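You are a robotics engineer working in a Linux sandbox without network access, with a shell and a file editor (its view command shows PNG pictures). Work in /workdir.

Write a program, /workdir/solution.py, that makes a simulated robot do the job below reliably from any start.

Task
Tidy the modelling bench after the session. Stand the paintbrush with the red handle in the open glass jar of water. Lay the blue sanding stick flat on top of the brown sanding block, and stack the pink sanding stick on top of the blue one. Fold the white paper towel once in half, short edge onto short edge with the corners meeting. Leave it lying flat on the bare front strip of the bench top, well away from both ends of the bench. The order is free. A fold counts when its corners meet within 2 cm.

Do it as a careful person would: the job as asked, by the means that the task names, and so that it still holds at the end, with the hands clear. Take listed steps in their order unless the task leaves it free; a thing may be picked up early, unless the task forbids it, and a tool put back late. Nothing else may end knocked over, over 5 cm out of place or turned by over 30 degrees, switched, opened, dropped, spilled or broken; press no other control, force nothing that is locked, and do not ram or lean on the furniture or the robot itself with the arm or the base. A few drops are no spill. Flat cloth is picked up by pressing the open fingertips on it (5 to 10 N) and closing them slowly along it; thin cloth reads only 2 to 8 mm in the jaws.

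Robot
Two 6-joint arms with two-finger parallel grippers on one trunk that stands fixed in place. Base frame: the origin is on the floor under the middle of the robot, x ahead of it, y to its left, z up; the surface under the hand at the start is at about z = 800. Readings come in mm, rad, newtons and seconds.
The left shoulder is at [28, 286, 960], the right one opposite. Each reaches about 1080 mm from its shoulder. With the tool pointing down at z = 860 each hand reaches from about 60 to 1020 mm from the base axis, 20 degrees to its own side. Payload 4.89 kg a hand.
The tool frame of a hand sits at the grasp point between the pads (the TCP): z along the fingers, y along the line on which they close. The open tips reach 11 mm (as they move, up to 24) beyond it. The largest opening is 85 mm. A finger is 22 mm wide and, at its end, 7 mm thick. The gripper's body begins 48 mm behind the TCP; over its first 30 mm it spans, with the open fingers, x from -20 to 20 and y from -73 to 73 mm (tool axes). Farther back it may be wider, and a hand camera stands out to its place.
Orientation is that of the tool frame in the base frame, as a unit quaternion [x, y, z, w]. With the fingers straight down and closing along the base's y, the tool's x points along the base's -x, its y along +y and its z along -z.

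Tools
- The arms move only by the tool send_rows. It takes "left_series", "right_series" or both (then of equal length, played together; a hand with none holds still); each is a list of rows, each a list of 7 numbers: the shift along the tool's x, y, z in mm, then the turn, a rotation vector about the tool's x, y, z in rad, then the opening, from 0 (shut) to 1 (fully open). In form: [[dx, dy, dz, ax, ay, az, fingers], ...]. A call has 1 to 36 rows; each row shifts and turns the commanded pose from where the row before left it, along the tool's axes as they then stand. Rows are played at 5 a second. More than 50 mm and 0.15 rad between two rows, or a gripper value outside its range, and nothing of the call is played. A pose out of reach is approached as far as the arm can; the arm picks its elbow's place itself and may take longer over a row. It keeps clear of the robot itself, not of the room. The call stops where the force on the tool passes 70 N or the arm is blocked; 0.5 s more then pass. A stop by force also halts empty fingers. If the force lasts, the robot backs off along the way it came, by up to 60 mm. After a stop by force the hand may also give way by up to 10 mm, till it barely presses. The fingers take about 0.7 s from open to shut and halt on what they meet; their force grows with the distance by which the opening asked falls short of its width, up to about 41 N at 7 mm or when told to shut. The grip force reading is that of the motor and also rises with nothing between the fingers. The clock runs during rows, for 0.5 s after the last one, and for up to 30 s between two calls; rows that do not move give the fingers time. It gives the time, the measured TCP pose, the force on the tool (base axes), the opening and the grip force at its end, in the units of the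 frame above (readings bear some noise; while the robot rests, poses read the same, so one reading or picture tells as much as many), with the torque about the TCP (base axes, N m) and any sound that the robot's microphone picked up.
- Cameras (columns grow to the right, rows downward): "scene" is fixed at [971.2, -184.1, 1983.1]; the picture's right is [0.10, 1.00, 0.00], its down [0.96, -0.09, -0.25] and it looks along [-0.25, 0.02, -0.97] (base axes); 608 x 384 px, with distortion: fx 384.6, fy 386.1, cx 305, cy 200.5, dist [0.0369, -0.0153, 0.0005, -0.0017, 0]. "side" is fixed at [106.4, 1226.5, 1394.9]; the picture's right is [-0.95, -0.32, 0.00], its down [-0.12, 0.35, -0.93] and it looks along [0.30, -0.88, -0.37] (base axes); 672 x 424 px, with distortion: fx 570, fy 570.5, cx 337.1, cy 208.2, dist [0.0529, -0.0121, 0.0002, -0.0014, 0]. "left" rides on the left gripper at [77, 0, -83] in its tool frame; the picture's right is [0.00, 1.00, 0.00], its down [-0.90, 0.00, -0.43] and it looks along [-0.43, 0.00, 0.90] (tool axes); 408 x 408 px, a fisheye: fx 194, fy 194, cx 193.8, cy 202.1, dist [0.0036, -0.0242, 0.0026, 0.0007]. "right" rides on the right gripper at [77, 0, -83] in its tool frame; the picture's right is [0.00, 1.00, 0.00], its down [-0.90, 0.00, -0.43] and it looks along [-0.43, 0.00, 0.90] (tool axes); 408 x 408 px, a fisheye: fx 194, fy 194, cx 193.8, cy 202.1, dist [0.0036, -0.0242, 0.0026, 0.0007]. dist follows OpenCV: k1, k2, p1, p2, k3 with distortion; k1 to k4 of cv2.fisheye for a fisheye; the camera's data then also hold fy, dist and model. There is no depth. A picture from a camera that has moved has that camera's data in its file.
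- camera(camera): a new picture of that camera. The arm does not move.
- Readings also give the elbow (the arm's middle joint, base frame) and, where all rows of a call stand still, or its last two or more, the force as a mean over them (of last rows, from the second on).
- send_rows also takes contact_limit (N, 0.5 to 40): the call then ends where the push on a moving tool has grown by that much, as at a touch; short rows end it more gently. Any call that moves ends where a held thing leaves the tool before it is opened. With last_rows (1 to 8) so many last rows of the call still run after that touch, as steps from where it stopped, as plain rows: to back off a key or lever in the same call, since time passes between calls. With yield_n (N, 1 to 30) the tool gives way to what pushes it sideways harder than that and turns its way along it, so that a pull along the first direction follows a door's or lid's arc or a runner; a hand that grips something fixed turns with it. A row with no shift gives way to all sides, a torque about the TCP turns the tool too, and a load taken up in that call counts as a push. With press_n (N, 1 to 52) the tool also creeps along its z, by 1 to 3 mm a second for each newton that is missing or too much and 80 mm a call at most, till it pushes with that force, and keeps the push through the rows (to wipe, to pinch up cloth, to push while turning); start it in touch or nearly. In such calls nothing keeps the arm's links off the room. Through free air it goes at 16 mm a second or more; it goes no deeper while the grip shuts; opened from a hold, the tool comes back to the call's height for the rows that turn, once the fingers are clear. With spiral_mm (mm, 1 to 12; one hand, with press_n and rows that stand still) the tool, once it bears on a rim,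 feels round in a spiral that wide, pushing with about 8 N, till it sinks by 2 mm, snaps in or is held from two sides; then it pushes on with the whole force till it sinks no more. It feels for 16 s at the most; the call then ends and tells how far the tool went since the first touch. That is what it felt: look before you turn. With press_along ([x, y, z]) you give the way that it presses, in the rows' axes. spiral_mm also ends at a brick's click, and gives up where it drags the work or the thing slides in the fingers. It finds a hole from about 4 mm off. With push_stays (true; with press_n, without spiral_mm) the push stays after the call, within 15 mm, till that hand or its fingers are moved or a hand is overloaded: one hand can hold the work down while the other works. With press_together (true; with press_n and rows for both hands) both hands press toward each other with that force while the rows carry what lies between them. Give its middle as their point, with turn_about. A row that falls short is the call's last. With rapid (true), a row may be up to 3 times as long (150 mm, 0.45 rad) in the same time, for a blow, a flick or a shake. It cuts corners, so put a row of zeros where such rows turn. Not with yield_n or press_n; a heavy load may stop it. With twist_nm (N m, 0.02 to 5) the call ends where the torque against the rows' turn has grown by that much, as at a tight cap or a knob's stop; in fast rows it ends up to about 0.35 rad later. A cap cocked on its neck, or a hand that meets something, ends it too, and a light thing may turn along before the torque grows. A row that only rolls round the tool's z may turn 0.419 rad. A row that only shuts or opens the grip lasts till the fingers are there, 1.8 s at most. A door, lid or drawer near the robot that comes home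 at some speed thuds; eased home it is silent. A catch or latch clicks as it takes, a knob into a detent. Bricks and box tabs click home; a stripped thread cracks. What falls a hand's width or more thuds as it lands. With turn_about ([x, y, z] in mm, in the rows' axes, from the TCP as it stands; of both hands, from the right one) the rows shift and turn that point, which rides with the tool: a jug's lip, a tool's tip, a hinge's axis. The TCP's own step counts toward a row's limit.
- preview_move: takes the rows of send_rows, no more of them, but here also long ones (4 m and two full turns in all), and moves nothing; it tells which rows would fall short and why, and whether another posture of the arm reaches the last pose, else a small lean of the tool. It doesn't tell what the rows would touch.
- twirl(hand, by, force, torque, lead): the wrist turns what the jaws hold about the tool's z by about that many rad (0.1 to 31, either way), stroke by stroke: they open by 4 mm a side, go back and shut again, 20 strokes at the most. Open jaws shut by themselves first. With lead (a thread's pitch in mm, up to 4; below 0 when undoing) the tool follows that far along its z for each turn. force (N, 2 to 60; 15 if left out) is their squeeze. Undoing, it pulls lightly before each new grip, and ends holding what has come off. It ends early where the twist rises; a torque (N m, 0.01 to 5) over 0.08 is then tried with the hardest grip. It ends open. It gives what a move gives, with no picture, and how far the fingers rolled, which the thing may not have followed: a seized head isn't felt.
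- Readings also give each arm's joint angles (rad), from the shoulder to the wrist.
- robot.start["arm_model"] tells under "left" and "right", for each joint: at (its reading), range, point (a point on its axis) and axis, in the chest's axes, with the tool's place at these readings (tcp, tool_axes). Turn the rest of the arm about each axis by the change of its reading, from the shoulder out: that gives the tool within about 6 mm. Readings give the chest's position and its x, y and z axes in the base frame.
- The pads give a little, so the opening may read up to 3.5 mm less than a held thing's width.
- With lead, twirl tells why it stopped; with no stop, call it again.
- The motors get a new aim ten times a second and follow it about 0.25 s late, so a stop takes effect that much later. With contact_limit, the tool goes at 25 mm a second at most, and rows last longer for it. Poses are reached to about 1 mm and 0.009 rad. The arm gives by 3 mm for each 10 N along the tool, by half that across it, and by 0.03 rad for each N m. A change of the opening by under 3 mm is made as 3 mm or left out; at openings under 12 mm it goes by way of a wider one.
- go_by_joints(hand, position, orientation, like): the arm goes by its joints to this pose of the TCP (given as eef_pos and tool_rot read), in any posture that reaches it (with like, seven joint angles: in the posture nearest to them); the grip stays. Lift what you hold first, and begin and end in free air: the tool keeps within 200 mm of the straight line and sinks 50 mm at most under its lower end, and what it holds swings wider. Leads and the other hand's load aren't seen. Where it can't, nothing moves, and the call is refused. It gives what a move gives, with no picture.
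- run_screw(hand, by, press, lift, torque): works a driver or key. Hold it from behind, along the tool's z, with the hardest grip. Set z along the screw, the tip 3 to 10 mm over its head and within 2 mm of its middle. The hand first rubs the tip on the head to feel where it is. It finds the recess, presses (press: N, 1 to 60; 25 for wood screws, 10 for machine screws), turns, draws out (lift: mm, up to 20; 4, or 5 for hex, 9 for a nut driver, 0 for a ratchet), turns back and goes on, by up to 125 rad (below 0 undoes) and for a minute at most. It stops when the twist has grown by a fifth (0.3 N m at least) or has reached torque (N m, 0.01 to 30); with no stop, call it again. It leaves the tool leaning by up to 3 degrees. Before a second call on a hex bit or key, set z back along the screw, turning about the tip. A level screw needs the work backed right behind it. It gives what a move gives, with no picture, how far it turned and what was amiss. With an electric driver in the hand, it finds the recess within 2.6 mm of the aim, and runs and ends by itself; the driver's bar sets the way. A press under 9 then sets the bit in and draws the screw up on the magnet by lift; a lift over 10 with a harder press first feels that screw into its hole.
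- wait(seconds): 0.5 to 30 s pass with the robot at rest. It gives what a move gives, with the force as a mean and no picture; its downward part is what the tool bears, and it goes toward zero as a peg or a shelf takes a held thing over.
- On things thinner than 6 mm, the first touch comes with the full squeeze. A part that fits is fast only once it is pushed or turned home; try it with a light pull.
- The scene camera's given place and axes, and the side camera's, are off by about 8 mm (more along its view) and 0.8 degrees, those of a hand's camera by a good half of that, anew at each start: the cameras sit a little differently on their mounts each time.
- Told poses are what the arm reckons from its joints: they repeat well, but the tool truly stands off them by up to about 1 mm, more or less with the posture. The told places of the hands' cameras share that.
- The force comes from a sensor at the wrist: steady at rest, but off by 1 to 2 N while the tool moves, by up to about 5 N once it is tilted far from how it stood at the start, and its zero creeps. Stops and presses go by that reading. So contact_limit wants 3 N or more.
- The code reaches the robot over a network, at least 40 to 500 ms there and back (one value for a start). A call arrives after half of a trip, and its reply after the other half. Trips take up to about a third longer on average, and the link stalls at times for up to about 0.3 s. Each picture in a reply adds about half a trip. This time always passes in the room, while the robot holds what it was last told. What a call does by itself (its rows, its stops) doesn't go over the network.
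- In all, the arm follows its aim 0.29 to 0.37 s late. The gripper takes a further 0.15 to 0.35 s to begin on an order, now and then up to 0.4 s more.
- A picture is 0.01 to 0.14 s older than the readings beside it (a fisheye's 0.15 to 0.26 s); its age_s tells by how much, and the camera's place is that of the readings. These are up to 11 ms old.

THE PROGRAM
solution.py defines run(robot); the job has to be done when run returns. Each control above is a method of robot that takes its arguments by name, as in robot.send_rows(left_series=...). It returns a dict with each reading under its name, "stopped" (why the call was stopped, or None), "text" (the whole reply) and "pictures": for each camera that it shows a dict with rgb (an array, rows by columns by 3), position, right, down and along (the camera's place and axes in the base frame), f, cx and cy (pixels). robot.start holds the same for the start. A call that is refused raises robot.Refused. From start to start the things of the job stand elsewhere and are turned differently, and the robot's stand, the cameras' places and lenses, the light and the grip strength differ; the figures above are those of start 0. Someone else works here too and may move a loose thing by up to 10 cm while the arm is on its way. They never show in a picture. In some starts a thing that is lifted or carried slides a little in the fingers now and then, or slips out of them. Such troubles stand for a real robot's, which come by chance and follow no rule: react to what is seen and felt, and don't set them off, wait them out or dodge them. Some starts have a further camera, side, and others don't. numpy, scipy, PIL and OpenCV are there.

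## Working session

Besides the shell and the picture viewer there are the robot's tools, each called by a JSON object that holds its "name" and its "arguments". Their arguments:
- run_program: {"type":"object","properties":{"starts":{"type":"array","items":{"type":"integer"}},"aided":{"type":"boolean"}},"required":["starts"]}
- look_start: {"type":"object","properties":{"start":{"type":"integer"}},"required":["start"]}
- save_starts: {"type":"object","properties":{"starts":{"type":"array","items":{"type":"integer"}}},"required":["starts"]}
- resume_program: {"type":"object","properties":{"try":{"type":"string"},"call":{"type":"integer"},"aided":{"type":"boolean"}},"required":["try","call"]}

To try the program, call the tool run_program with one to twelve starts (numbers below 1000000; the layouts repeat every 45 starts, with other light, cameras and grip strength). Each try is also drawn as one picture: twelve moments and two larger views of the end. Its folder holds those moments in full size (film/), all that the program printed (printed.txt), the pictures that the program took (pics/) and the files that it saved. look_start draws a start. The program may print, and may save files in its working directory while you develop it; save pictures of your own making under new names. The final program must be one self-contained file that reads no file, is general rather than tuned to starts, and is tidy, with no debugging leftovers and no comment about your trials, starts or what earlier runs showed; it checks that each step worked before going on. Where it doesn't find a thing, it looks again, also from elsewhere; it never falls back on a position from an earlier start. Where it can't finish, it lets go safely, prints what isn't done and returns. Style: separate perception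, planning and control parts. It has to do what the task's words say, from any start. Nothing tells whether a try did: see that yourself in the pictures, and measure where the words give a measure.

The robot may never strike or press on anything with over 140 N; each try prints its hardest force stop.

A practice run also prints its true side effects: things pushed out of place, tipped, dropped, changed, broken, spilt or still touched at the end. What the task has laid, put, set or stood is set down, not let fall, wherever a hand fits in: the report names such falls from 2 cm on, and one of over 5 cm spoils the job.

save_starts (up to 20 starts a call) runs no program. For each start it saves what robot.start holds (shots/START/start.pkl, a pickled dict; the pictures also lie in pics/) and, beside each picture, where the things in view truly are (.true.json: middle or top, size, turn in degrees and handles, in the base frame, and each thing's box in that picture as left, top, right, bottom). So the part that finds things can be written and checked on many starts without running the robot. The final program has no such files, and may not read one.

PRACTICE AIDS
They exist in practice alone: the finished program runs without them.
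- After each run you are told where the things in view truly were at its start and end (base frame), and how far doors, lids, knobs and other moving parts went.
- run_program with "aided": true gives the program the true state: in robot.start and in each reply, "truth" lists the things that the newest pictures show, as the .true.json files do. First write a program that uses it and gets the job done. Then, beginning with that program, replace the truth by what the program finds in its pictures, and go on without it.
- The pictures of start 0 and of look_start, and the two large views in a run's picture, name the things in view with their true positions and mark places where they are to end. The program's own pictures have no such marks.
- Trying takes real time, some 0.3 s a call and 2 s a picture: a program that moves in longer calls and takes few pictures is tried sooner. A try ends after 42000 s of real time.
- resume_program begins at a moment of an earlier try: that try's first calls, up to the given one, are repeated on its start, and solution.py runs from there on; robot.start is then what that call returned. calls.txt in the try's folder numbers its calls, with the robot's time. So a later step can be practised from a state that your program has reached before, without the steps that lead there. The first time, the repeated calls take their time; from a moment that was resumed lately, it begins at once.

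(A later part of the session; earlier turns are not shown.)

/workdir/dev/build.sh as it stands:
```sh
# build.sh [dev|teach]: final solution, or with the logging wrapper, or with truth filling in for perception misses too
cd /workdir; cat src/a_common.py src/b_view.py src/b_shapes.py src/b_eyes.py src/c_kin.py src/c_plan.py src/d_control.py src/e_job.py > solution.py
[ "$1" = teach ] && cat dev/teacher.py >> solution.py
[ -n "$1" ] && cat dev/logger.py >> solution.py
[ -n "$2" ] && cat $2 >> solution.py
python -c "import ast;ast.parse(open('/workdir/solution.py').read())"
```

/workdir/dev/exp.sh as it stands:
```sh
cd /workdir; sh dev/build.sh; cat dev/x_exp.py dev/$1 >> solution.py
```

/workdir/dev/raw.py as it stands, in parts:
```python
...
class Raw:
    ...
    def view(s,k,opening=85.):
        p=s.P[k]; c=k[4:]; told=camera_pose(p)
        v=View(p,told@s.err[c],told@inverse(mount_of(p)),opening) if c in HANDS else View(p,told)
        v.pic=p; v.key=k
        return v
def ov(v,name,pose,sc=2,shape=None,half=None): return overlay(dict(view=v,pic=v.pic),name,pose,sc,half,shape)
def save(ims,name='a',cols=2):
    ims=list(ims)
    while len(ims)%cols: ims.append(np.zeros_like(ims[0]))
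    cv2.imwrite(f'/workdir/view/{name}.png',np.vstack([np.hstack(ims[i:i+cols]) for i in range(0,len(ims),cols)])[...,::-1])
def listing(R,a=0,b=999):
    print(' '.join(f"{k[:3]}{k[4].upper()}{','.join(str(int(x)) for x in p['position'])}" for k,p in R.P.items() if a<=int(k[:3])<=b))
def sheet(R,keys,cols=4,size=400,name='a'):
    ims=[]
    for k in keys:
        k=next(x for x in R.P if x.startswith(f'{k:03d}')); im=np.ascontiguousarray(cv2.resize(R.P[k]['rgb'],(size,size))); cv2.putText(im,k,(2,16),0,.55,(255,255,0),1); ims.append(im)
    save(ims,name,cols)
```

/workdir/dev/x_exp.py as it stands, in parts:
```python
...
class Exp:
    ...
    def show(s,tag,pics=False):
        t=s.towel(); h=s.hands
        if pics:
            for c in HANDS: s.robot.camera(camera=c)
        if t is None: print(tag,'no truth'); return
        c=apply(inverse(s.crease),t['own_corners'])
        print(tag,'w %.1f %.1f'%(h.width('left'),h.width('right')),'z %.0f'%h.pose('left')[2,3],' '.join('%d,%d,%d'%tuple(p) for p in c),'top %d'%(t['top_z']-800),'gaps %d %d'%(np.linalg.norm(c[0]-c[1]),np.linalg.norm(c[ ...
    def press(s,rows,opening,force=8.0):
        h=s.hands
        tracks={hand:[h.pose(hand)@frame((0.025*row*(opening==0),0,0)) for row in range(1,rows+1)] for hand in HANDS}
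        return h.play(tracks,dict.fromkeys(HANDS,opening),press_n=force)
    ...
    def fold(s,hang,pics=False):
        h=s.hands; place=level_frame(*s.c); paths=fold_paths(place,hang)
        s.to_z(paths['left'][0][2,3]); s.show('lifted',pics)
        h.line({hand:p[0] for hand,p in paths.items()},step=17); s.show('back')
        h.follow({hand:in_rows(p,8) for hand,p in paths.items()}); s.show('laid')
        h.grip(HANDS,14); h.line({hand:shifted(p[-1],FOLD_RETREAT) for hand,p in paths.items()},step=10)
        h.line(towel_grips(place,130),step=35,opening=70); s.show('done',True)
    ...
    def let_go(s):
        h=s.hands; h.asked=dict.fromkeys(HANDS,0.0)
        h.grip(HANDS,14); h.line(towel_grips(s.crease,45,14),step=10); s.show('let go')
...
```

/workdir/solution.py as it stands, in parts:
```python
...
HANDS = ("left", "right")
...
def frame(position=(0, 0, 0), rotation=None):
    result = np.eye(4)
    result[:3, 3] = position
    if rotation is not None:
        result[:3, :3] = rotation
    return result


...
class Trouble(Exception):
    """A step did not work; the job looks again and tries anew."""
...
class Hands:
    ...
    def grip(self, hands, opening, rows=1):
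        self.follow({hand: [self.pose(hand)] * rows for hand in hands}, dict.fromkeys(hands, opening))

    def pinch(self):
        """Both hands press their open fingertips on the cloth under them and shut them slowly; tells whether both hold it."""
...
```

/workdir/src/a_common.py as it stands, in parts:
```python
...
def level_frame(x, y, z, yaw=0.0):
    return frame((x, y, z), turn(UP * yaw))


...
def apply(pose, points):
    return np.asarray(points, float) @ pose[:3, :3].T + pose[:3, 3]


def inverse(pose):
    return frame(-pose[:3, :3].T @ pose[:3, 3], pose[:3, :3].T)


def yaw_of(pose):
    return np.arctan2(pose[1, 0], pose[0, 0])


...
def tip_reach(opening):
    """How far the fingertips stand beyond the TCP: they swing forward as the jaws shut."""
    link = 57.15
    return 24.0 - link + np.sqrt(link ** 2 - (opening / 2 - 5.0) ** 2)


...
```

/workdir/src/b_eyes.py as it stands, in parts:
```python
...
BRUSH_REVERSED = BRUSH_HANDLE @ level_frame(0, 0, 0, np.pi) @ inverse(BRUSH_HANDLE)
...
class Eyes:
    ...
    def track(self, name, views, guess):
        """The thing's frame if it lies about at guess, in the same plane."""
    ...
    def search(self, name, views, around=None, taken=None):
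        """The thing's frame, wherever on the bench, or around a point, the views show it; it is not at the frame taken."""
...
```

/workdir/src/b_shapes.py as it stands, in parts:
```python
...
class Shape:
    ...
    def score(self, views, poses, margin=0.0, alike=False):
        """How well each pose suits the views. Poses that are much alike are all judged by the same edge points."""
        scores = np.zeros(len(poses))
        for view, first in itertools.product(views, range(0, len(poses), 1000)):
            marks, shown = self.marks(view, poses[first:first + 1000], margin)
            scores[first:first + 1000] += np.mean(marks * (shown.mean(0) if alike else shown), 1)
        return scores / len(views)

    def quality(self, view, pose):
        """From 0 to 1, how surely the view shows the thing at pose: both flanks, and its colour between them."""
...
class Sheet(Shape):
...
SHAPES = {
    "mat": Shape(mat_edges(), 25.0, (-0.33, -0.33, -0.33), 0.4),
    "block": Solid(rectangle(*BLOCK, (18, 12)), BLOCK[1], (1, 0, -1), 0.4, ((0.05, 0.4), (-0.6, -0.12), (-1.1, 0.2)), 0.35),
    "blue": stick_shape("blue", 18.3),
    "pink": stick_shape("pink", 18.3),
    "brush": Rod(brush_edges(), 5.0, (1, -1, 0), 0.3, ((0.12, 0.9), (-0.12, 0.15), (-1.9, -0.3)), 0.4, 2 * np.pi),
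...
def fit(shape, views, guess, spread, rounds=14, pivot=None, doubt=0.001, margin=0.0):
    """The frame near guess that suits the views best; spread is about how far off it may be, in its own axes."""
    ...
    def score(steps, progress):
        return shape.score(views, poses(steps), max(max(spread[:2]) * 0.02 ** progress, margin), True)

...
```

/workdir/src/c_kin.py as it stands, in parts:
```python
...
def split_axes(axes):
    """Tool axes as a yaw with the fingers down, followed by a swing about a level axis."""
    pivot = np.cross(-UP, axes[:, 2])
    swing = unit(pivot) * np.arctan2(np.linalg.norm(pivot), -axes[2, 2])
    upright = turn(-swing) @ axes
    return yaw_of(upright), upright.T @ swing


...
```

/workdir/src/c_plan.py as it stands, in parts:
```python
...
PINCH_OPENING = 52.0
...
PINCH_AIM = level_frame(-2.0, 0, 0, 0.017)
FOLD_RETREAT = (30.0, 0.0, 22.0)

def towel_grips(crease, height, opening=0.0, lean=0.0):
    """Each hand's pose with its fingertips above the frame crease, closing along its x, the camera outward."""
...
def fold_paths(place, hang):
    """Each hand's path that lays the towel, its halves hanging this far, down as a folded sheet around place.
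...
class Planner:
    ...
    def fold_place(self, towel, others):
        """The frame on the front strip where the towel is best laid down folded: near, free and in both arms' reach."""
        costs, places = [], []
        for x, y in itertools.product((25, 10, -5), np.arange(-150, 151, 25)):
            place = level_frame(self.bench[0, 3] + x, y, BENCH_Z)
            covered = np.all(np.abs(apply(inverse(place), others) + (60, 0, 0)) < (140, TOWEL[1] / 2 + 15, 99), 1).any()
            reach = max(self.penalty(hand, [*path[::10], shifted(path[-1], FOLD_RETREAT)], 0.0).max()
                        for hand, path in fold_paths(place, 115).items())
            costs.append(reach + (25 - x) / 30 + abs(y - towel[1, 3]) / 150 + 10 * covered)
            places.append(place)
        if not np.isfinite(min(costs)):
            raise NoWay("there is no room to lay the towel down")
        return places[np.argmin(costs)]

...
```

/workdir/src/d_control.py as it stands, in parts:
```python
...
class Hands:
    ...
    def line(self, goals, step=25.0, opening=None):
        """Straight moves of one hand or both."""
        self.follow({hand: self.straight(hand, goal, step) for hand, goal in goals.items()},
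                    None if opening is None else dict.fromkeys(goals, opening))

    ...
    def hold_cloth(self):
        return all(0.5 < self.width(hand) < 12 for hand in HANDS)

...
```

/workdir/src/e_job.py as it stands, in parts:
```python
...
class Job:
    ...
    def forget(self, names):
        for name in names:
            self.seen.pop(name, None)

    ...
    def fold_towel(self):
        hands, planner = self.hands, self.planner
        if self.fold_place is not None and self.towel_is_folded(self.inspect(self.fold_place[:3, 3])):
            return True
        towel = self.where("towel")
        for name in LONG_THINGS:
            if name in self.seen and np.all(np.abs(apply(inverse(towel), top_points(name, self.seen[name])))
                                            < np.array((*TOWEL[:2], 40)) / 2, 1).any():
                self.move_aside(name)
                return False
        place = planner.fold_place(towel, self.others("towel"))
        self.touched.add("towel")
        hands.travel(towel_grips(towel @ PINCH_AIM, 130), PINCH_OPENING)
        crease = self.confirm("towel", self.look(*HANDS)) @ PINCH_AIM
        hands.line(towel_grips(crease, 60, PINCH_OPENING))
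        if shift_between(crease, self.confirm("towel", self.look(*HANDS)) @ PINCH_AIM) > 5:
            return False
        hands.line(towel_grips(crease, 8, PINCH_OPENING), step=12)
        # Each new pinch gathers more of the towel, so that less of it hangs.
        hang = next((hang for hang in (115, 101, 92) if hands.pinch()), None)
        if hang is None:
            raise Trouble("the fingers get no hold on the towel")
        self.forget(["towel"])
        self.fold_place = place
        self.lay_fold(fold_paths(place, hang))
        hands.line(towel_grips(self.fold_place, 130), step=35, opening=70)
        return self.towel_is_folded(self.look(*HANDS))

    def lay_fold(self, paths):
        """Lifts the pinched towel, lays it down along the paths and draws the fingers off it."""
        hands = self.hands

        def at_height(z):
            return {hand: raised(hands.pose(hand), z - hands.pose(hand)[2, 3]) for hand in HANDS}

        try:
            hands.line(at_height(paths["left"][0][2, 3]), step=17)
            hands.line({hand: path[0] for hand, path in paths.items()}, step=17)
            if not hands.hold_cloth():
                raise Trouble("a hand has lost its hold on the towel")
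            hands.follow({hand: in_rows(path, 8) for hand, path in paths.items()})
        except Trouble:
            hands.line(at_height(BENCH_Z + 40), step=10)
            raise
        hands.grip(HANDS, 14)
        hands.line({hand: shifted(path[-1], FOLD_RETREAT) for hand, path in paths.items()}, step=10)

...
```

{"name": "resume_program", "arguments": {"try": "028_start3097", "call": 65, "aided": true}}

```text
start 3097: the program ran to its end; ended at 243 s after 23 calls; force stops 0; side effects: none; picture: runs/033_start3097/film.png
truly, at the start (base frame, mm): wide brush middle [413.0, -458.0, 804.0], turned -145.0 degrees; rinse jar middle [535.0, -328.0, 837.0], turned -109.0 degrees; medium sanding stick middle [615.0, 431.0, 804.0], turned 95.0 degrees; coarse sanding block middle [762.0, -145.0, 817.0], turned -6.0 degrees; fine sanding stick middle [522.0, 447.0, 804.0], turned -149.0 degrees; paper towel middle [520.0, 0.0, 801.0], its own corners [[386.0, -86.0, 803.0], [664.0, -69.0, 804.0], [655.0, 86.0, 800.0], [376.0, 69.0, 803.0]], 100% lying open; bench front top [495.0, -50.0, 800.0], turned -90.0 degrees; display base middle [730.0, -325.0, 810.0], turned -90.0 degrees; twin booster model middle [753.0, 46.0, 818.0], turned -126.0 degrees; round brush middle [751.0, -444.0, 804.0], turned 4.0 degrees; curled sandpaper middle [810.0, 23.0, 804.0], its own corners [[810.0, 52.0, 802.0], [784.0, 12.0, 802.0], [811.0, -6.0, 802.0], [837.0, 35.0, 802.0]], 100% lying open; black clamp handle middle [775.0, 305.0, 807.0], turned to -0.0 degrees (shut 0.0, open 40.0); unpainted model wing middle [700.0, 375.0, 802.0], turned -95.0 degrees; fine brush middle [760.0, -477.0, 804.0], turned 7.0 degrees
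truly, at the end (base frame, mm): wide brush middle [413.0, -458.0, 804.0], turned -145.0 degrees; rinse jar middle [535.0, -328.0, 837.0], turned -109.0 degrees; medium sanding stick middle [762.0, -143.0, 836.0], turned -6.0 degrees; coarse sanding block middle [762.0, -145.0, 817.0], turned -6.0 degrees; fine sanding stick middle [763.0, -143.0, 844.0], turned -6.0 degrees; paper towel middle [532.0, -2.0, 802.0], its own corners [[469.0, -77.0, 805.0], [471.0, -82.0, 800.0], [467.0, 73.0, 800.0], [473.0, 78.0, 805.0]], 43% lying open; bench front top [495.0, -50.0, 800.0], turned -90.0 degrees; twin booster model middle [753.0, 46.0, 818.0], turned -126.0 degrees; curled sandpaper middle [810.0, 23.0, 804.0], its own corners [[810.0, 52.0, 802.0], [784.0, 12.0, 802.0], [811.0, -6.0, 802.0], [837.0, 35.0, 802.0]], 100% lying open; cutting mat middle [822.0, 1.0, 801.0], turned -90.0 degrees; display base middle [730.0, -325.0, 810.0], turned -90.0 degrees; black clamp handle middle [775.0, 305.0, 807.0], turned to -0.0 degrees (shut 0.0, open 40.0); unpainted model wing middle [700.0, 375.0, 802.0], turned -95.0 degrees; spring clamp middle [787.0, 317.0, 807.0], turned -52.0 degrees; flat sandpaper middle [806.0, 301.0, 800.0], its own corners [[779.0, 316.0, 800.0], [801.0, 271.0, 800.0], [832.0, 286.0, 800.0], [810.0, 331.0, 800.0]], 100% lying open; water cup middle [917.0, -10.0, 821.0], turned -90.0 degrees
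truly, parts that move: black clamp handle turns from 0 (shut) to 40 (open) degrees: -0 at the start, -0 to -0 on the way, -0 at the end
let go w 14.0 13.7 z 866 -115,-77,3 120,-80,1 124,73,0 -114,77,3 top 12 gaps 236 239
astride w 45.4 45.4 z 823 -115,-77,3 120,-80,1 124,73,0 -113,78,3 top 13 gaps 236 238
spread w 85.7 85.3 z 812 -121,-70,3 124,-80,1 127,74,0 -110,83,3 top 11 gaps 246 238
above w 51.8 51.8 z 954 -121,-70,3 124,-80,1 127,74,0 -111,83,3 top 11 gaps 246 239
pinch2 w 1.4 1.4 z 825 -95,-71,3 100,-78,1 101,75,0 -84,82,3 top 22 gaps 196 186
lifted w 1.4 1.4 z 947 -11,-74,29 9,-78,24 6,76,25 -10,79,35 top 144 gaps 21 19
back w 1.4 1.4 z 951 -204,-56,32 -179,-62,29 -172,91,31 -196,96,41 top 146 gaps 25 27
laid w 1.4 1.4 z 827 -56,-70,5 -53,-78,0 -43,76,0 -37,82,5 top 24 gaps 9 10
done w 69.8 69.8 z 954 -55,-73,5 -53,-78,0 -44,76,0 -38,81,5 top 11 gaps 7 9
```

```bash
cd /workdir/dev; cat >> x_exp.py <<'E'
    def again(s,w=52.):
        h=s.hands
        h.line(towel_grips(s.crease,30,w),opening=w); h.line(towel_grips(s.crease,8,w),step=12)
        s.press(8,w); s.press(12,0.); s.show('pinch2')
E
cat > x_a.py <<'E'
def run(robot):
    X=Exp(robot); h=X.hands; X.show('pinch1')
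    X.let_go(); X.again(52.)
    if h.hold_cloth(): X.fold(98)
E
sh exp.sh x_a.py; python - <<'E'
import re
for r in ('027_start3077','012_start2'):
    L=[l.strip() for l in open(f'/workdir/runs/{r}/calls.txt')]
    t=[re.match(r'(\d+) ([\d.]+) s (\w+)',l) for l in L]; t=[m for m in t if m]
    s=''.join(m[3][0] for m in t); m=re.search('ccscc(s{3,})',s); a=m.start(1); print(r,[x[0] for x in t[a-1:a+5]])
E
```

```text
027_start3077 ['80 180.7 s camera', '81 183.2 s send_rows', '82 185.7 s send_rows', '83 194.0 s send_rows', '84 196.9 s send_rows', '85 209.8 s send_rows']
012_start2 ['57 123.4 s camera', '58 125.8 s send_rows', '59 128.4 s send_rows', '60 150.0 s send_rows', '61 152.0 s send_rows', '62 154.0 s send_rows']
```

{"name": "resume_program", "arguments": {"try": "028_start3097", "call": 65, "aided": true}}

```text
start 3097: the program ran to its end; ended at 229 s after 15 calls; force stops 0; side effects: none; picture: runs/034_start3097/film.png
truly, at the start (base frame, mm): wide brush middle [413.0, -458.0, 804.0], turned -145.0 degrees; rinse jar middle [535.0, -328.0, 837.0], turned -109.0 degrees; medium sanding stick middle [615.0, 431.0, 804.0], turned 95.0 degrees; coarse sanding block middle [762.0, -145.0, 817.0], turned -6.0 degrees; fine sanding stick middle [522.0, 447.0, 804.0], turned -149.0 degrees; paper towel middle [520.0, 0.0, 801.0], its own corners [[386.0, -86.0, 803.0], [664.0, -69.0, 804.0], [655.0, 86.0, 800.0], [376.0, 69.0, 803.0]], 100% lying open; bench front top [495.0, -50.0, 800.0], turned -90.0 degrees; display base middle [730.0, -325.0, 810.0], turned -90.0 degrees; twin booster model middle [753.0, 46.0, 818.0], turned -126.0 degrees; round brush middle [751.0, -444.0, 804.0], turned 4.0 degrees; curled sandpaper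 middle [810.0, 23.0, 804.0], its own corners [[810.0, 52.0, 802.0], [784.0, 12.0, 802.0], [811.0, -6.0, 802.0], [837.0, 35.0, 802.0]], 100% lying open; black clamp handle middle [775.0, 305.0, 807.0], turned to -0.0 degrees (shut 0.0, open 40.0); unpainted model wing middle [700.0, 375.0, 802.0], turned -95.0 degrees; fine brush middle [760.0, -477.0, 804.0], turned 7.0 degrees
truly, at the end (base frame, mm): wide brush middle [413.0, -458.0, 804.0], turned -145.0 degrees; rinse jar middle [535.0, -328.0, 837.0], turned -109.0 degrees; medium sanding stick middle [762.0, -143.0, 836.0], turned -6.0 degrees; coarse sanding block middle [762.0, -145.0, 817.0], turned -6.0 degrees; fine sanding stick middle [763.0, -143.0, 844.0], turned -6.0 degrees; paper towel middle [530.0, -2.0, 802.0], its own corners [[473.0, -80.0, 804.0], [468.0, -82.0, 800.0], [462.0, 73.0, 800.0], [471.0, 75.0, 804.0]], 44% lying open; bench front top [495.0, -50.0, 800.0], turned -90.0 degrees; twin booster model middle [753.0, 46.0, 818.0], turned -126.0 degrees; curled sandpaper middle [810.0, 23.0, 804.0], its own corners [[810.0, 52.0, 802.0], [784.0, 12.0, 802.0], [811.0, -6.0, 802.0], [837.0, 35.0, 802.0]], 100% lying open; cutting mat middle [822.0, 1.0, 801.0], turned -90.0 degrees; display base middle [730.0, -325.0, 810.0], turned -90.0 degrees; black clamp handle middle [775.0, 305.0, 807.0], turned to -0.0 degrees (shut 0.0, open 40.0); unpainted model wing middle [700.0, 375.0, 802.0], turned -95.0 degrees; spring clamp middle [787.0, 317.0, 807.0], turned -52.0 degrees; flat sandpaper middle [806.0, 301.0, 800.0], its own corners [[779.0, 316.0, 800.0], [801.0, 271.0, 800.0], [832.0, 286.0, 800.0], [810.0, 331.0, 800.0]], 100% lying open; water cup middle [917.0, -10.0, 821.0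], turned -90.0 degrees
truly, parts that move: black clamp handle turns from 0 (shut) to 40 (open) degrees: -0 at the start, -0 to -0 on the way, -0 at the end
pinch1 w 0.0 1.4 z 825 -107,-77,3 114,-80,1 117,75,0 -109,76,3 top 12 gaps 222 226
let go w 14.0 13.7 z 866 -115,-77,3 120,-80,1 124,73,0 -114,77,3 top 12 gaps 236 239
pinch2 w 2.2 1.4 z 825 -86,-79,3 95,-80,1 99,73,0 -87,76,3 top 22 gaps 182 187
lifted w 2.2 1.4 z 930 -8,-79,20 18,-81,12 6,72,6 -6,74,17 top 127 gaps 28 17
back w 2.2 1.4 z 935 -195,-63,23 -184,-66,14 -179,88,10 -185,90,20 top 131 gaps 15 11
laid w 2.2 1.4 z 825 -51,-75,4 -56,-77,0 -49,77,0 -40,78,4 top 24 gaps 7 10
done w 69.8 69.8 z 954 -51,-76,4 -56,-77,0 -49,77,0 -40,78,4 top 9 gaps 6 10
```

{"name": "resume_program", "arguments": {"try": "027_start3077", "call": 83, "aided": true}}

```text
start 3077: the program ran to its end; ended at 239 s after 15 calls; force stops 0; side effects: none; picture: runs/035_start3077/film.png
truly, at the start (base frame, mm): wide brush middle [594.0, -401.0, 804.0], turned 21.0 degrees; rinse jar middle [492.0, -159.0, 837.0], turned -130.0 degrees; medium sanding stick middle [700.0, 400.0, 804.0], turned -132.0 degrees; coarse sanding block middle [864.0, -177.0, 817.0], turned -20.0 degrees; fine sanding stick middle [522.0, 345.0, 804.0], turned -102.0 degrees; paper towel middle [620.0, 0.0, 801.0], its own corners [[486.0, -86.0, 803.0], [764.0, -69.0, 804.0], [755.0, 86.0, 800.0], [476.0, 69.0, 803.0]], 100% lying open; bench front top [595.0, -50.0, 800.0], turned -90.0 degrees; display base middle [830.0, -325.0, 810.0], turned -90.0 degrees; round brush middle [851.0, -444.0, 804.0], turned 4.0 degrees; booth fan switch middle [854.0, -536.0, 831.0], turned to -13.0 degrees (shut -13.0, open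 13.0); fine brush middle [860.0, -477.0, 804.0], turned 7.0 degrees; booth light switch middle [854.0, -564.0, 831.0], turned to -13.0 degrees (shut -13.0, open 13.0); twin booster model middle [853.0, 47.0, 818.0], turned -126.0 degrees
truly, at the end (base frame, mm): wide brush middle [594.0, -401.0, 804.0], turned 21.0 degrees; rinse jar middle [492.0, -159.0, 837.0], turned -130.0 degrees; medium sanding stick middle [863.0, -176.0, 836.0], turned -20.0 degrees; coarse sanding block middle [864.0, -177.0, 817.0], turned -20.0 degrees; fine sanding stick middle [864.0, -176.0, 844.0], turned 159.0 degrees; paper towel middle [632.0, 0.0, 802.0], its own corners [[574.0, -79.0, 804.0], [569.0, -79.0, 800.0], [566.0, 76.0, 800.0], [571.0, 76.0, 804.0]], 43% lying open; bench front top [595.0, -50.0, 800.0], turned -90.0 degrees; twin booster model middle [853.0, 47.0, 818.0], turned -126.0 degrees; curled sandpaper middle [910.0, 23.0, 804.0], its own corners [[910.0, 52.0, 802.0], [884.0, 12.0, 802.0], [911.0, -5.0, 802.0], [937.0, 35.0, 802.0]], 100% lying open; cutting mat middle [922.0, 1.0, 801.0], turned -90.0 degrees; display base middle [830.0, -325.0, 810.0], turned -90.0 degrees; black clamp handle middle [875.0, 305.0, 807.0], turned to -0.0 degrees (shut 0.0, open 40.0); unpainted model wing middle [800.0, 375.0, 802.0], turned -95.0 degrees; spring clamp middle [887.0, 317.0, 807.0], turned -52.0 degrees; flat sandpaper middle [906.0, 301.0, 800.0], its own corners [[879.0, 316.0, 800.0], [901.0, 271.0, 800.0], [932.0, 287.0, 800.0], [910.0, 331.0, 800.0]], 100% lying open; water cup middle [1017.0, -10.0, 821.0], turned -90.0 degrees
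truly, parts that move: booth fan switch turns from -13 (shut) to 13 (open) degrees: -13 at the start, -13 to -13 on the way, -13 at the end; booth light switch turns from -13 (shut) to 13 (open) degrees: -13 at the start, -13 to -13 on the way, -13 at the end; black clamp handle turns from 0 (shut) to 40 (open) degrees: -0 at the start, -0 to -0 on the way, -0 at the end; vice screw bar turns from 0 (shut) to 200 (open) degrees: 0 at the start, 0 to 0 on the way, 0 at the end; shaker switch turns from -13 (shut) to 13 (open) degrees: -13 at the start, -13 to -13 on the way, -13 at the end; vice jaw slides from 0 (shut) to 80 (open) mm: 0 at the start, 0 to 0 on the way, 0 at the end
pinch1 w 0.0 1.9 z 824 -105,-79,3 116,-81,1 118,73,0 -108,74,3 top 12 gaps 222 227
let go w 13.9 13.9 z 864 -114,-78,3 122,-79,1 124,75,0 -115,76,3 top 13 gaps 237 239
pinch2 w 1.6 1.6 z 825 -86,-80,3 95,-78,1 97,75,0 -90,74,4 top 23 gaps 182 187
lifted w 1.6 1.6 z 929 -10,-81,22 16,-78,12 6,74,9 -3,72,16 top 129 gaps 29 12
back w 1.6 1.6 z 933 -197,-65,24 -180,-64,13 -178,90,13 -185,88,21 top 132 gaps 20 10
laid w 1.6 1.6 z 826 -47,-76,4 -54,-75,0 -45,78,0 -38,78,4 top 25 gaps 8 8
done w 70.8 70.3 z 954 -49,-76,4 -54,-75,0 -45,78,0 -40,78,4 top 10 gaps 6 6
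```

{"name": "resume_program", "arguments": {"try": "012_start2", "call": 60, "aided": true}}

```text
start 2: the program ran to its end; ended at 197 s after 15 calls; force stops 0; side effects: none; picture: runs/036_start2/film.png
truly, at the start (base frame, mm): wide brush middle [471.0, -525.0, 804.0], turned 105.0 degrees; rinse jar middle [505.0, -261.0, 837.0], turned 9.0 degrees; medium sanding stick middle [540.0, 305.0, 804.0], turned -174.0 degrees; coarse sanding block middle [769.0, -172.0, 817.0], turned -15.0 degrees; fine sanding stick middle [336.0, 405.0, 804.0], turned 120.0 degrees; paper towel middle [470.0, -50.0, 801.0], its own corners [[336.0, -136.0, 803.0], [614.0, -119.0, 804.0], [605.0, 36.0, 800.0], [326.0, 19.0, 803.0]], 100% lying open; bench front top [445.0, -100.0, 800.0], turned -90.0 degrees; display base middle [680.0, -375.0, 810.0], turned -90.0 degrees; round brush middle [701.0, -494.0, 804.0], turned 4.0 degrees; fine brush middle [710.0, -527.0, 804.0], turned 7.0 degrees; booth light switch middle [703.0, -614.0, 831.0], turned to -13.0 degrees (shut -13.0, open 13.0); thinner cap middle [985.0, -455.0, 918.0], turned -80.0 degrees; cement brush cap middle [975.0, -375.0, 831.0], turned -98.0 degrees; twin booster model middle [703.0, -4.0, 818.0], turned -126.0 degrees
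truly, at the end (base frame, mm): wide brush middle [471.0, -525.0, 804.0], turned 105.0 degrees; rinse jar middle [505.0, -261.0, 837.0], turned 9.0 degrees; medium sanding stick middle [770.0, -173.0, 836.0], turned -15.0 degrees; coarse sanding block middle [770.0, -172.0, 817.0], turned -15.0 degrees; fine sanding stick middle [769.0, -172.0, 844.0], turned 165.0 degrees; paper towel middle [479.0, -50.0, 802.0], its own corners [[423.0, -128.0, 804.0], [412.0, -127.0, 800.0], [413.0, 28.0, 800.0], [423.0, 27.0, 804.0]], 43% lying open; bench front top [445.0, -100.0, 800.0], turned -90.0 degrees; twin booster model middle [703.0, -4.0, 818.0], turned -126.0 degrees; curled sandpaper middle [760.0, -27.0, 804.0], its own corners [[760.0, 2.0, 802.0], [734.0, -38.0, 802.0], [761.0, -56.0, 802.0], [787.0, -15.0, 802.0]], 100% lying open; cutting mat middle [772.0, -49.0, 801.0], turned -90.0 degrees; display base middle [680.0, -375.0, 810.0], turned -90.0 degrees; black clamp handle middle [725.0, 255.0, 807.0], turned to -0.0 degrees (shut 0.0, open 40.0); unpainted model wing middle [650.0, 325.0, 802.0], turned -95.0 degrees; spring clamp middle [737.0, 267.0, 807.0], turned -52.0 degrees; flat sandpaper middle [756.0, 251.0, 800.0], its own corners [[729.0, 266.0, 800.0], [751.0, 221.0, 800.0], [782.0, 236.0, 800.0], [760.0, 281.0, 800.0]], 100% lying open; water cup middle [867.0, -60.0, 821.0], turned -90.0 degrees
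truly, parts that move: booth light switch turns from -13 (shut) to 13 (open) degrees: -13 at the start, -13 to -13 on the way, -13 at the end; black clamp handle turns from 0 (shut) to 40 (open) degrees: -0 at the start, -0 to -0 on the way, -0 at the end; shaker switch turns from -13 (shut) to 13 (open) degrees: -13 at the start, -13 to -13 on the way, -13 at the end; shaker jar holder turns from -50 (shut) to 50 (open) degrees: 0 at the start, 0 to 0 on the way, 0 at the end
pinch1 w 0.0 1.7 z 825 -108,-76,3 117,-76,1 117,77,0 -107,78,3 top 13 gaps 226 225
let go w 14.1 13.7 z 864 -114,-74,3 123,-79,1 125,76,0 -111,80,3 top 15 gaps 238 237
pinch2 w 1.7 1.7 z 825 -83,-77,3 96,-78,1 100,75,0 -85,77,3 top 27 gaps 180 186
lifted w 1.7 1.7 z 931 -6,-78,24 15,-77,11 7,77,9 -2,75,20 top 133 gaps 25 15
back w 1.7 1.7 z 932 -195,-66,26 -178,-66,11 -177,88,10 -186,86,22 top 133 gaps 22 15
laid w 1.7 1.7 z 827 -44,-75,4 -57,-73,0 -47,80,0 -37,79,4 top 29 gaps 13 10
done w 70.3 70.3 z 954 -47,-74,4 -58,-72,0 -47,81,0 -37,80,4 top 11 gaps 11 10
```

```bash
cd /workdir; python - <<'E'
p='src/e_job.py'; s=open(p).read()
old=s[s.index("        hands.line(towel_grips(crease, 8, PINCH_OPENING), step=12)\n"):s.index('        self.forget(["towel"])\n')]
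s=s.replace(old,"        hang = self.pinch_towel(crease)\n")
old='    def lay_fold(self, paths):'
new='''    def pinch_towel(self, crease):
        """Takes hold of the towel along crease with both hands; returns how far its halves will hang."""
        hands = self.hands
        for hang, shift in PINCHES:
            hands.line(towel_grips(crease @ frame((shift, 0, 0)), 8, PINCH_OPENING), step=12)
            if hands.pinch():
                return hang
            # The fingers open wide only in the air; on the towel they would push it askew.
            hands.grip(HANDS, 14)
            hands.line(towel_grips(crease, 45, 14), step=10)
            hands.grip(HANDS, PINCH_OPENING)
        raise Trouble("the fingers get no hold on the towel")

'''+old
assert s.count(old)==1; s=s.replace(old,new); open(p,'w').write(s)
p='src/c_plan.py'; s=open(p).read()
old='FOLD_RETREAT = '
new='''# Each new pinch gathers more of the towel: how far its halves then hang, and how far its middle has crept along.
PINCHES = ((115.0, 0.0), (98.0, 3.0), (80.0, 5.0))
'''+old
assert s.count(old)==1; s=s.replace(old,new).replace("fold_paths(place, 115).items()","fold_paths(place, PINCHES[0][0]).items()"); open(p,'w').write(s)
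E
sh dev/build.sh; diff versions/v4.py solution.py
cd dev; cat > t80.py <<'E'
from raw import *
R=Raw('028_start3095'); listing(R,118,260)
print(); R=Raw('028_start3099'); listing(R,15,125)
print(); R=Raw('028_start3123'); listing(R,125,290)
E
python t80.py
```

```text
875a876,877
> # Each new pinch gathers more of the towel: how far its halves then hang, and how far its middle has crept along.
> PINCHES = ((115.0, 0.0), (98.0, 3.0), (80.0, 5.0))
1125c1127
<                         for hand, path in fold_paths(place, 115).items())
---
>                         for hand, path in fold_paths(place, PINCHES[0][0]).items())
1546,1550c1548
<         hands.line(towel_grips(crease, 8, PINCH_OPENING), step=12)
<         # Each new pinch gathers more of the towel, so that less of it hangs.
<         hang = next((hang for hang in (115, 101, 92) if hands.pinch()), None)
<         if hang is None:
<             raise Trouble("the fingers get no hold on the towel")
---
>         hang = self.pinch_towel(crease)
1555a1554,1566
> 
>     def pinch_towel(self, crease):
>         """Takes hold of the towel along crease with both hands; returns how far its halves will hang."""
>         hands = self.hands
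>         for hang, shift in PINCHES:
>             hands.line(towel_grips(crease @ frame((shift, 0, 0)), 8, PINCH_OPENING), step=12)
>             if hands.pinch():
>                 return hang
>             # The fingers open wide only in the air; on the towel they would push it askew.
>             hands.grip(HANDS, 14)
>             hands.line(towel_grips(crease, 45, 14), step=10)
>             hands.grip(HANDS, PINCH_OPENING)
>         raise Trouble("the fingers get no hold on the towel")
119R609,-504,1001 121R605,-502,970 128R605,-502,957 131R577,-314,1014 133R616,-305,1076 143R698,-287,1133 145R634,-331,1136 147R657,-242,1136 150R633,-330,1136 152R656,-243,1136 154R822,-238,980 156R821,-239,948 163R821,-239,937 165R583,-310,974 167R585,-312,951 170R634,-330,1076 172R657,-243,1076 174R508,-409,1076 176R531,-323,1075 179R508,-196,1076 181R531,-107,1075 183R797,-417,1076 185R821,-328,1076 192R485,-170,977 196R516,-169,1002 198R516,-170,969 205R517,-170,957 207R574,-330,1014 209R575,-331,991 219R531,-338,986 221R797,-206,1053 223R837,-101,1075 226R532,-36,1074 228R557,50,1075 230R630,-353,1135 232R653,-264,1136

015L494,280,1157 016R493,-430,1156 020L410,415,983 022L410,416,949 031L409,416,938 034L491,66,932 040L493,65,978 044R492,66,982 047R493,65,949 055R493,65,938 062R490,66,978 067R490,65,982 070R490,64,949 077R489,65,937 084R490,65,978 089R490,64,981 091R490,66,949 098R491,65,937 105R490,66,977 110R490,66,982 112R490,65,948 119R490,67,938 122R842,-311,992 124R795,-252,964

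125R676,65,961 132R674,65,949 136R984,-253,1008 138R997,-182,978 143R999,-181,1023 147R508,93,1003 149R508,95,970 155R508,94,958 159R996,-230,1023 161R1014,-177,993 167R1015,-177,1037 170R881,-217,1025 172R965,-197,1099 174L607,135,1037 175R629,-140,1036 178L606,135,963 179R629,-140,962 191L603,138,1036 192R605,-139,1035 196R673,-192,1003 198R674,-192,969 208R602,-220,1076 210R666,-156,1076 212R677,-199,1001 214R677,-199,969 221R676,-198,958 223R453,-355,1015 225R453,-355,994 235R422,-322,991 237R906,-259,1025 239R880,-165,1026 241R569,-38,1075 243R593,49,1075 246R485,-457,1138 248R505,-370,1135
```

```bash
cd /workdir/dev; cat > t80.py <<'E'
from raw import *
R=Raw('028_start3095'); sheet(R,[119,128,131,133,143,145,147,150,154,163,165,167],cols=4,size=400)
E
python t80.py; sed -n 88,130p ../runs/028_start3095/calls.txt | sed 's/send_rows/S/;s/camera/C/;s/ s / /' | tr '\n' ';'
```

```text
88 202.0 S;89 203.3 S;90 205.2 S;91 207.6 S;92 207.6 C;93 207.7 C;94 212.1 S;95 219.9 S;96 221.2 S;97 221.2 C;98 222.6 S;99 222.7 C;100 223.6 S;101 227.2 S;102 228.0 S;103 230.1 S;104 231.7 S;105 231.8 C;106 238.9 S;107 239.0 C;108 241.2 S;109 241.2 C;110 243.4 S;111 245.3 S;112 248.3 S;113 251.0 S;114 252.9 S;115 254.5 S;116 256.4 S;117 257.8 S;118 257.9 C;119 260.3 S;120 260.3 C;121 264.9 S;122 264.9 C;123 269.5 S;124 269.6 C;125 274.1 S;126 274.2 C;127 279.1 S;128 279.2 C;129 280.5 S;130 280.6 C;
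```

View /workdir/view/a.png

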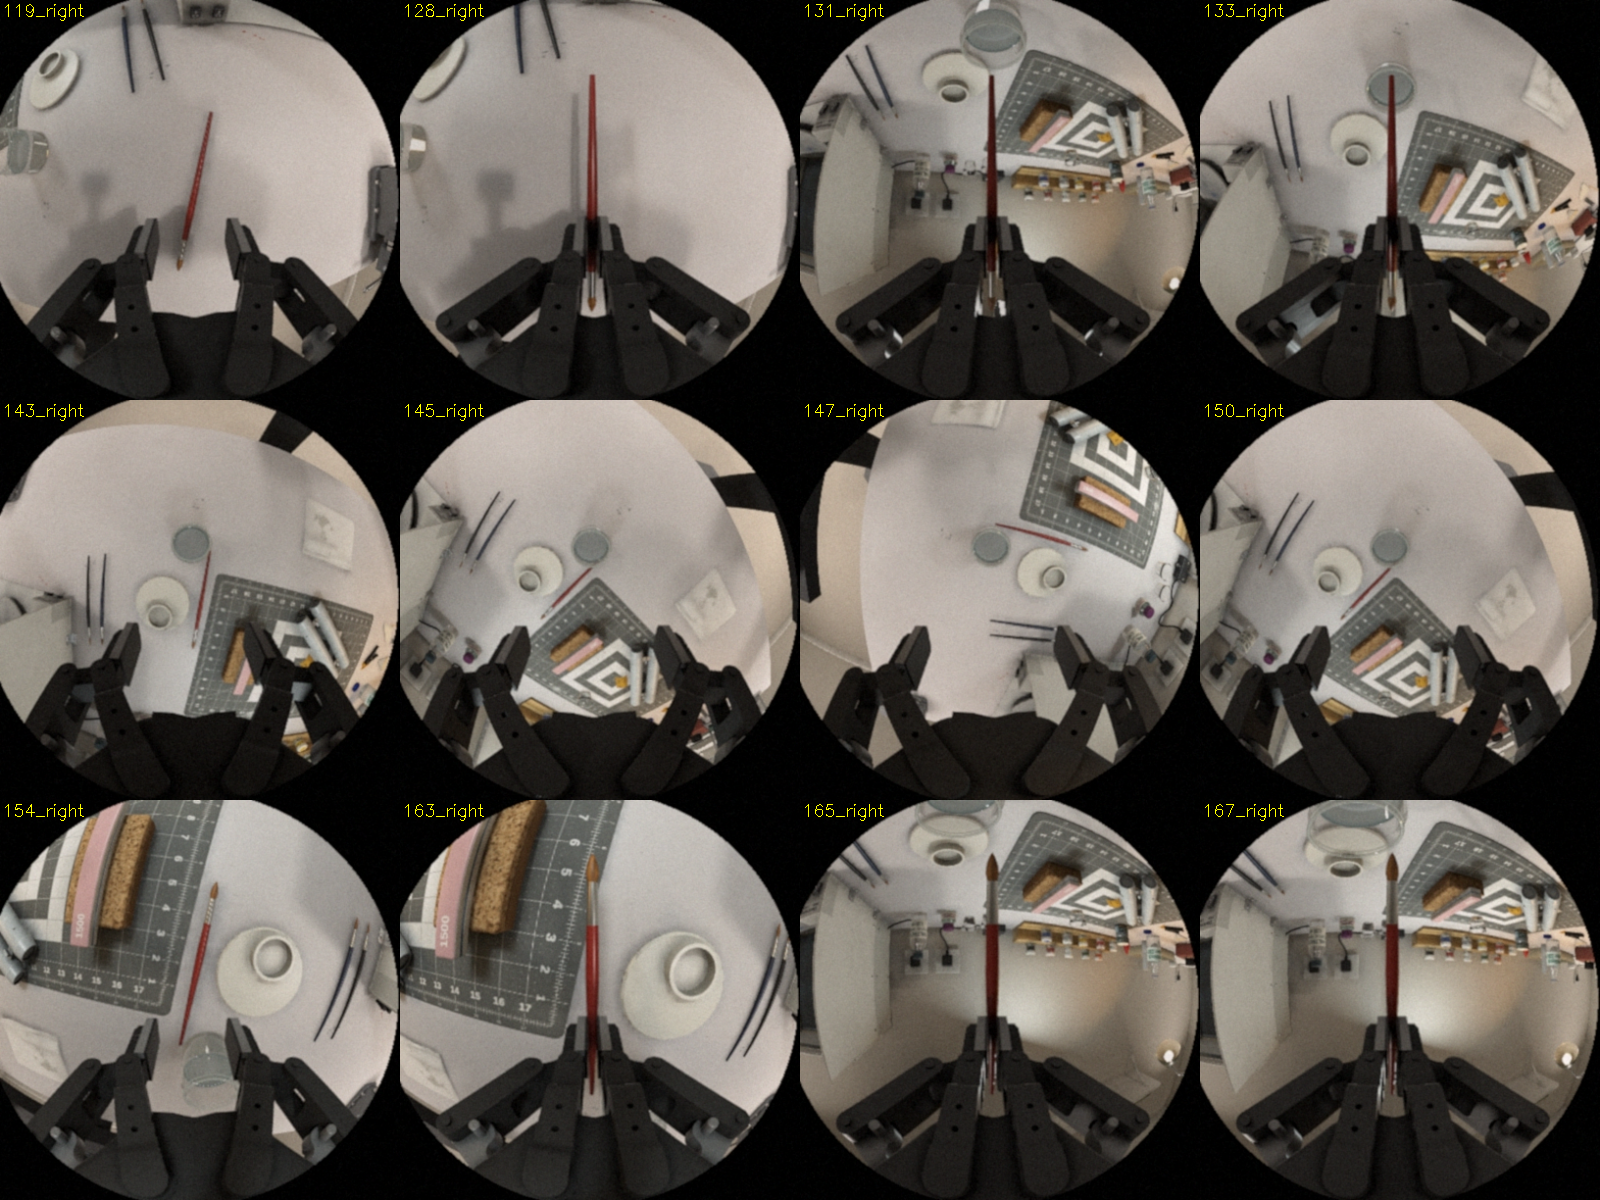

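```bash
cd /workdir/dev; cat > t81.py <<'E'
from raw import *
R=Raw('028_start3095'); e=R.eyes; sh=SHAPES['brush']
T=level_frame(581,-504,804,np.radians(160))@frame((93.5,0,0))
keys=[k for k in R.P if not k.startswith('000') and k[4:] in HANDS][:8]
V=[R.view(k) for k in keys]; p=e.search('brush',V); print('survey',np.round((inverse(T)@p)[:3,3]),round(yaw_of(inverse(T)@p),2))
ims=[]
for k,o in ((keys[-1],85),('119_right',46),('121_right',26)):
    v=R.view(k,o)
    for nm,g in (('true',T),('rev',T@BRUSH_REVERSED),('survey',p),('surveyrev',p@BRUSH_REVERSED)):
        f=fit(sh,[v],g,(6,5,0,0,0,0.05)); print(k,nm,np.round((inverse(T)@f)[:3,3]),round(yaw_of(inverse(T)@f),2),'score',sh.score([v],f[None]).round(3),'q',round(sh.quality(v,f),2))
        if nm in('true','rev') and o<80: ims.append(ov(v,'brush',f,3,half=300))
save(ims,cols=4)
for ks in (('145_right','147_right'),('150_right','152_right'),('170_right','172_right')):
    j=e.search('jar',[R.view(k) for k in ks],np.array([670,-300,800.])); print(ks,None if j is None else j[:3,3].round())
E
python t81.py
```

```text
survey [-1.  1.  0.] 0.02
015_right true [-1.  1.  0.] 0.01 score [0.512] q 0.55
015_right rev [-229.   -1.    0.] -3.13 score [0.43] q 0.48
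015_right survey [-1.  1.  0.] 0.01 score [0.512] q 0.55
015_right surveyrev [-229.   -1.    0.] -3.13 score [0.43] q 0.48
119_right true [2. 1. 0.] 0.01 score [0.741] q 0.77
119_right rev [-226.   -1.    0.] -3.13 score [0.568] q 0.61
119_right survey [2. 1. 0.] 0.01 score [0.741] q 0.77
119_right surveyrev [-226.   -1.    0.] -3.13 score [0.568] q 0.6
121_right true [2. 0. 0.] 0.01 score [0.697] q 0.79
121_right rev [-226.   -2.    0.] -3.14 score [0.481] q 0.55
121_right survey [2. 0. 0.] 0.01 score [0.697] q 0.79
121_right surveyrev [-226.   -2.    0.] -3.14 score [0.481] q 0.55
('145_right', '147_right') [ 670. -294.  800.]
('150_right', '152_right') [ 670. -294.  800.]
('170_right', '172_right') None
```

View /workdir/view/a.png

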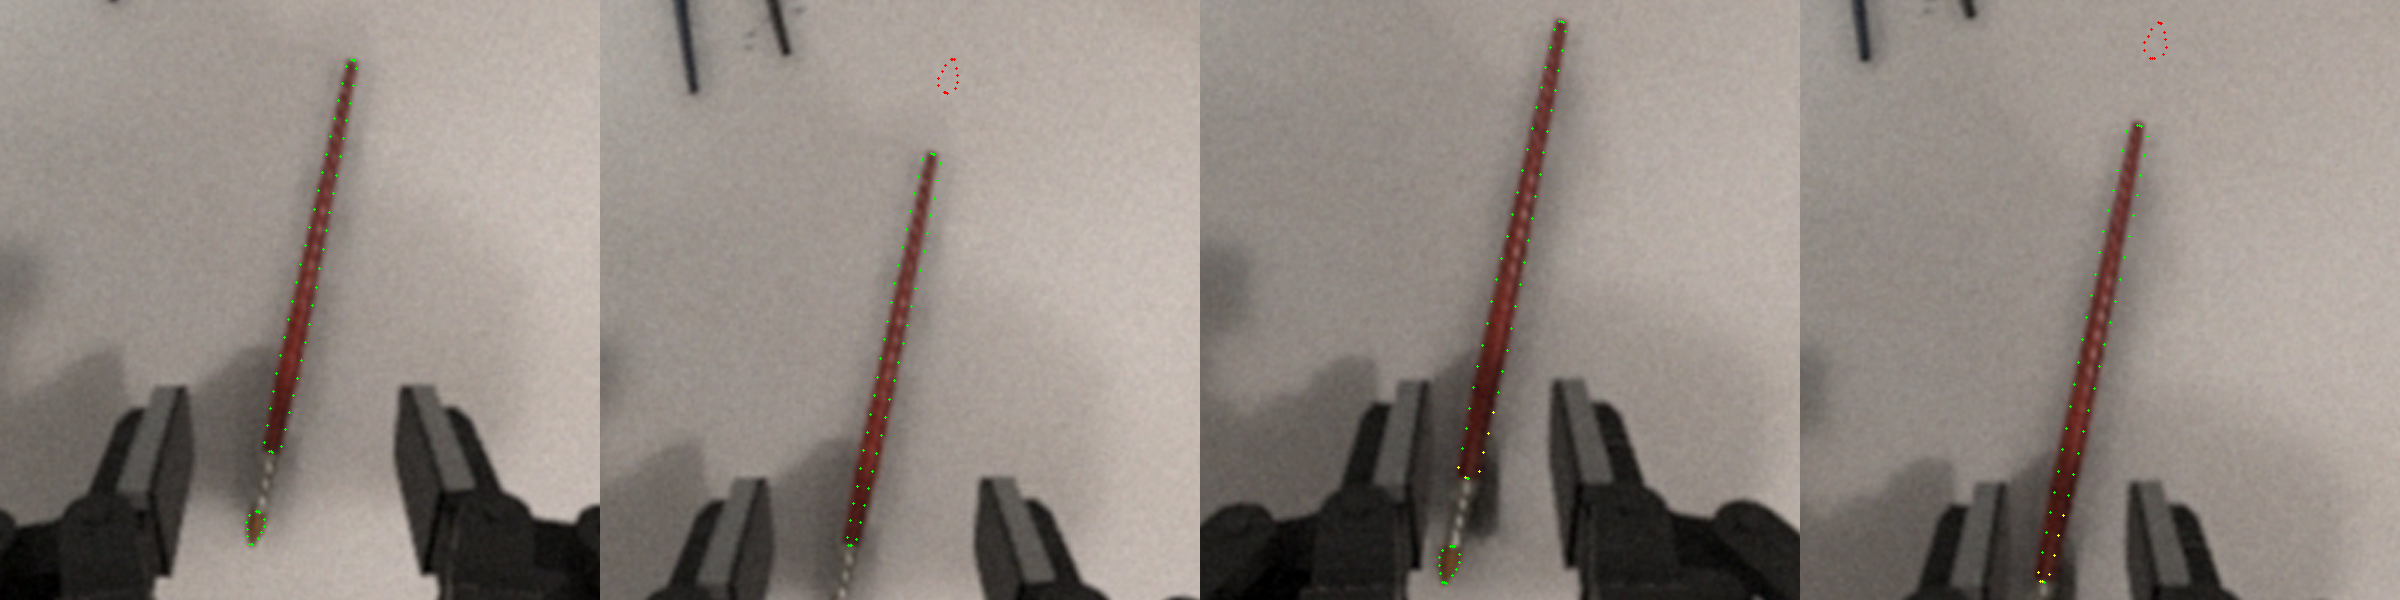

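```bash
cd /workdir/dev; cat > t82.py <<'E'
from raw import *
for _f in('c_kin','c_plan'): exec(open(f'/workdir/src/{_f}.py').read())
R=Raw('028_start3095'); e=R.eyes; sh=SHAPES['brush']
T=level_frame(581,-504,804,np.radians(160))@frame((93.5,0,0))
np.set_printoptions(precision=2,suppress=True)
for k in ('119_right','121_right','128_right'):
    tool=R.view(k).tool
    for nm,B in (('true',T),('rev',T@BRUSH_REVERSED)):
        g=inverse(B)@tool; tip=apply(g,(0,0,tip_reach(6))); yaw,sw=split_axes(g[:3,:3]); print(k,nm,'tip',tip,'yaw',round(yaw,2),'swing',sw)
keys=[k for k in R.P if not k.startswith('000') and k[4:] in HANDS][:8]; print(keys)
for k,o in (('119_right',46),('121_right',26)):
    v=R.view(k,o)
    for dx in (0,-10,10,20,30,42):
        p=e.track('brush',[v],T@BRUSH_REVERSED@frame((dx,0,0))); print(k,dx,None if p is None else (np.round((inverse(T)@p)[:3,3]),round(yaw_of(inverse(T)@p),2)))
E
python t82.py; sed -n 84,100p ../runs/028_start3095/calls.txt | tr '\n' ';'; cat ../runs/028_start3095/printed.txt
```

```text
119_right true tip [-78.68  -0.62  72.65] yaw -2.93 swing [ 0.   0.3 -0. ]
119_right rev tip [-150.32    0.62   72.65] yaw 0.21 swing [ 0.   0.3 -0. ]
121_right true tip [-75.21  -1.02  40.81] yaw -2.93 swing [-0.    0.31  0.  ]
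121_right rev tip [-153.79    1.02   40.81] yaw 0.21 swing [-0.    0.31 -0.  ]
128_right true tip [-75.17  -1.    28.13] yaw -2.93 swing [-0.   0.3 -0. ]
128_right rev tip [-153.83    1.     28.13] yaw 0.21 swing [-0.   0.3 -0. ]
['002_left', '003_right', '006_left', '007_right', '010_left', '011_right', '014_left', '015_right']
119_right 0 (array([2., 1., 0.]), np.float64(0.01))
119_right -10 (array([2., 1., 0.]), np.float64(0.01))
119_right 10 (array([2., 1., 0.]), np.float64(0.01))
119_right 20 (array([2., 1., 0.]), np.float64(0.01))
119_right 30 (array([-227.,   -1.,    0.]), np.float64(-3.13))
119_right 42 (array([-227.,   -1.,    0.]), np.float64(-3.13))
121_right 0 (array([2., 0., 0.]), np.float64(0.01))
121_right -10 (array([2., 0., 0.]), np.float64(0.01))
121_right 10 (array([2., 0., 0.]), np.float64(0.01))
121_right 20 (array([2., 1., 0.]), np.float64(0.01))
121_right 30 (array([2., 0., 0.]), np.float64(0.01))
121_right 42 (array([-227.,   -2.,    0.]), np.float64(-3.13))
84 186.7 s send_rows;85 189.4 s send_rows;86 192.9 s send_rows;87 200.8 s send_rows;88 202.0 s send_rows;89 203.3 s send_rows;90 205.2 s send_rows;91 207.6 s send_rows;92 207.6 s camera;93 207.7 s camera;94 212.1 s send_rows;95 219.9 s send_rows;96 221.2 s send_rows;97 221.2 s camera;98 222.6 s send_rows;99 222.7 s camera;100 223.6 s send_rows;Setback: the jar is not where it was
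The bench is tidy.
```

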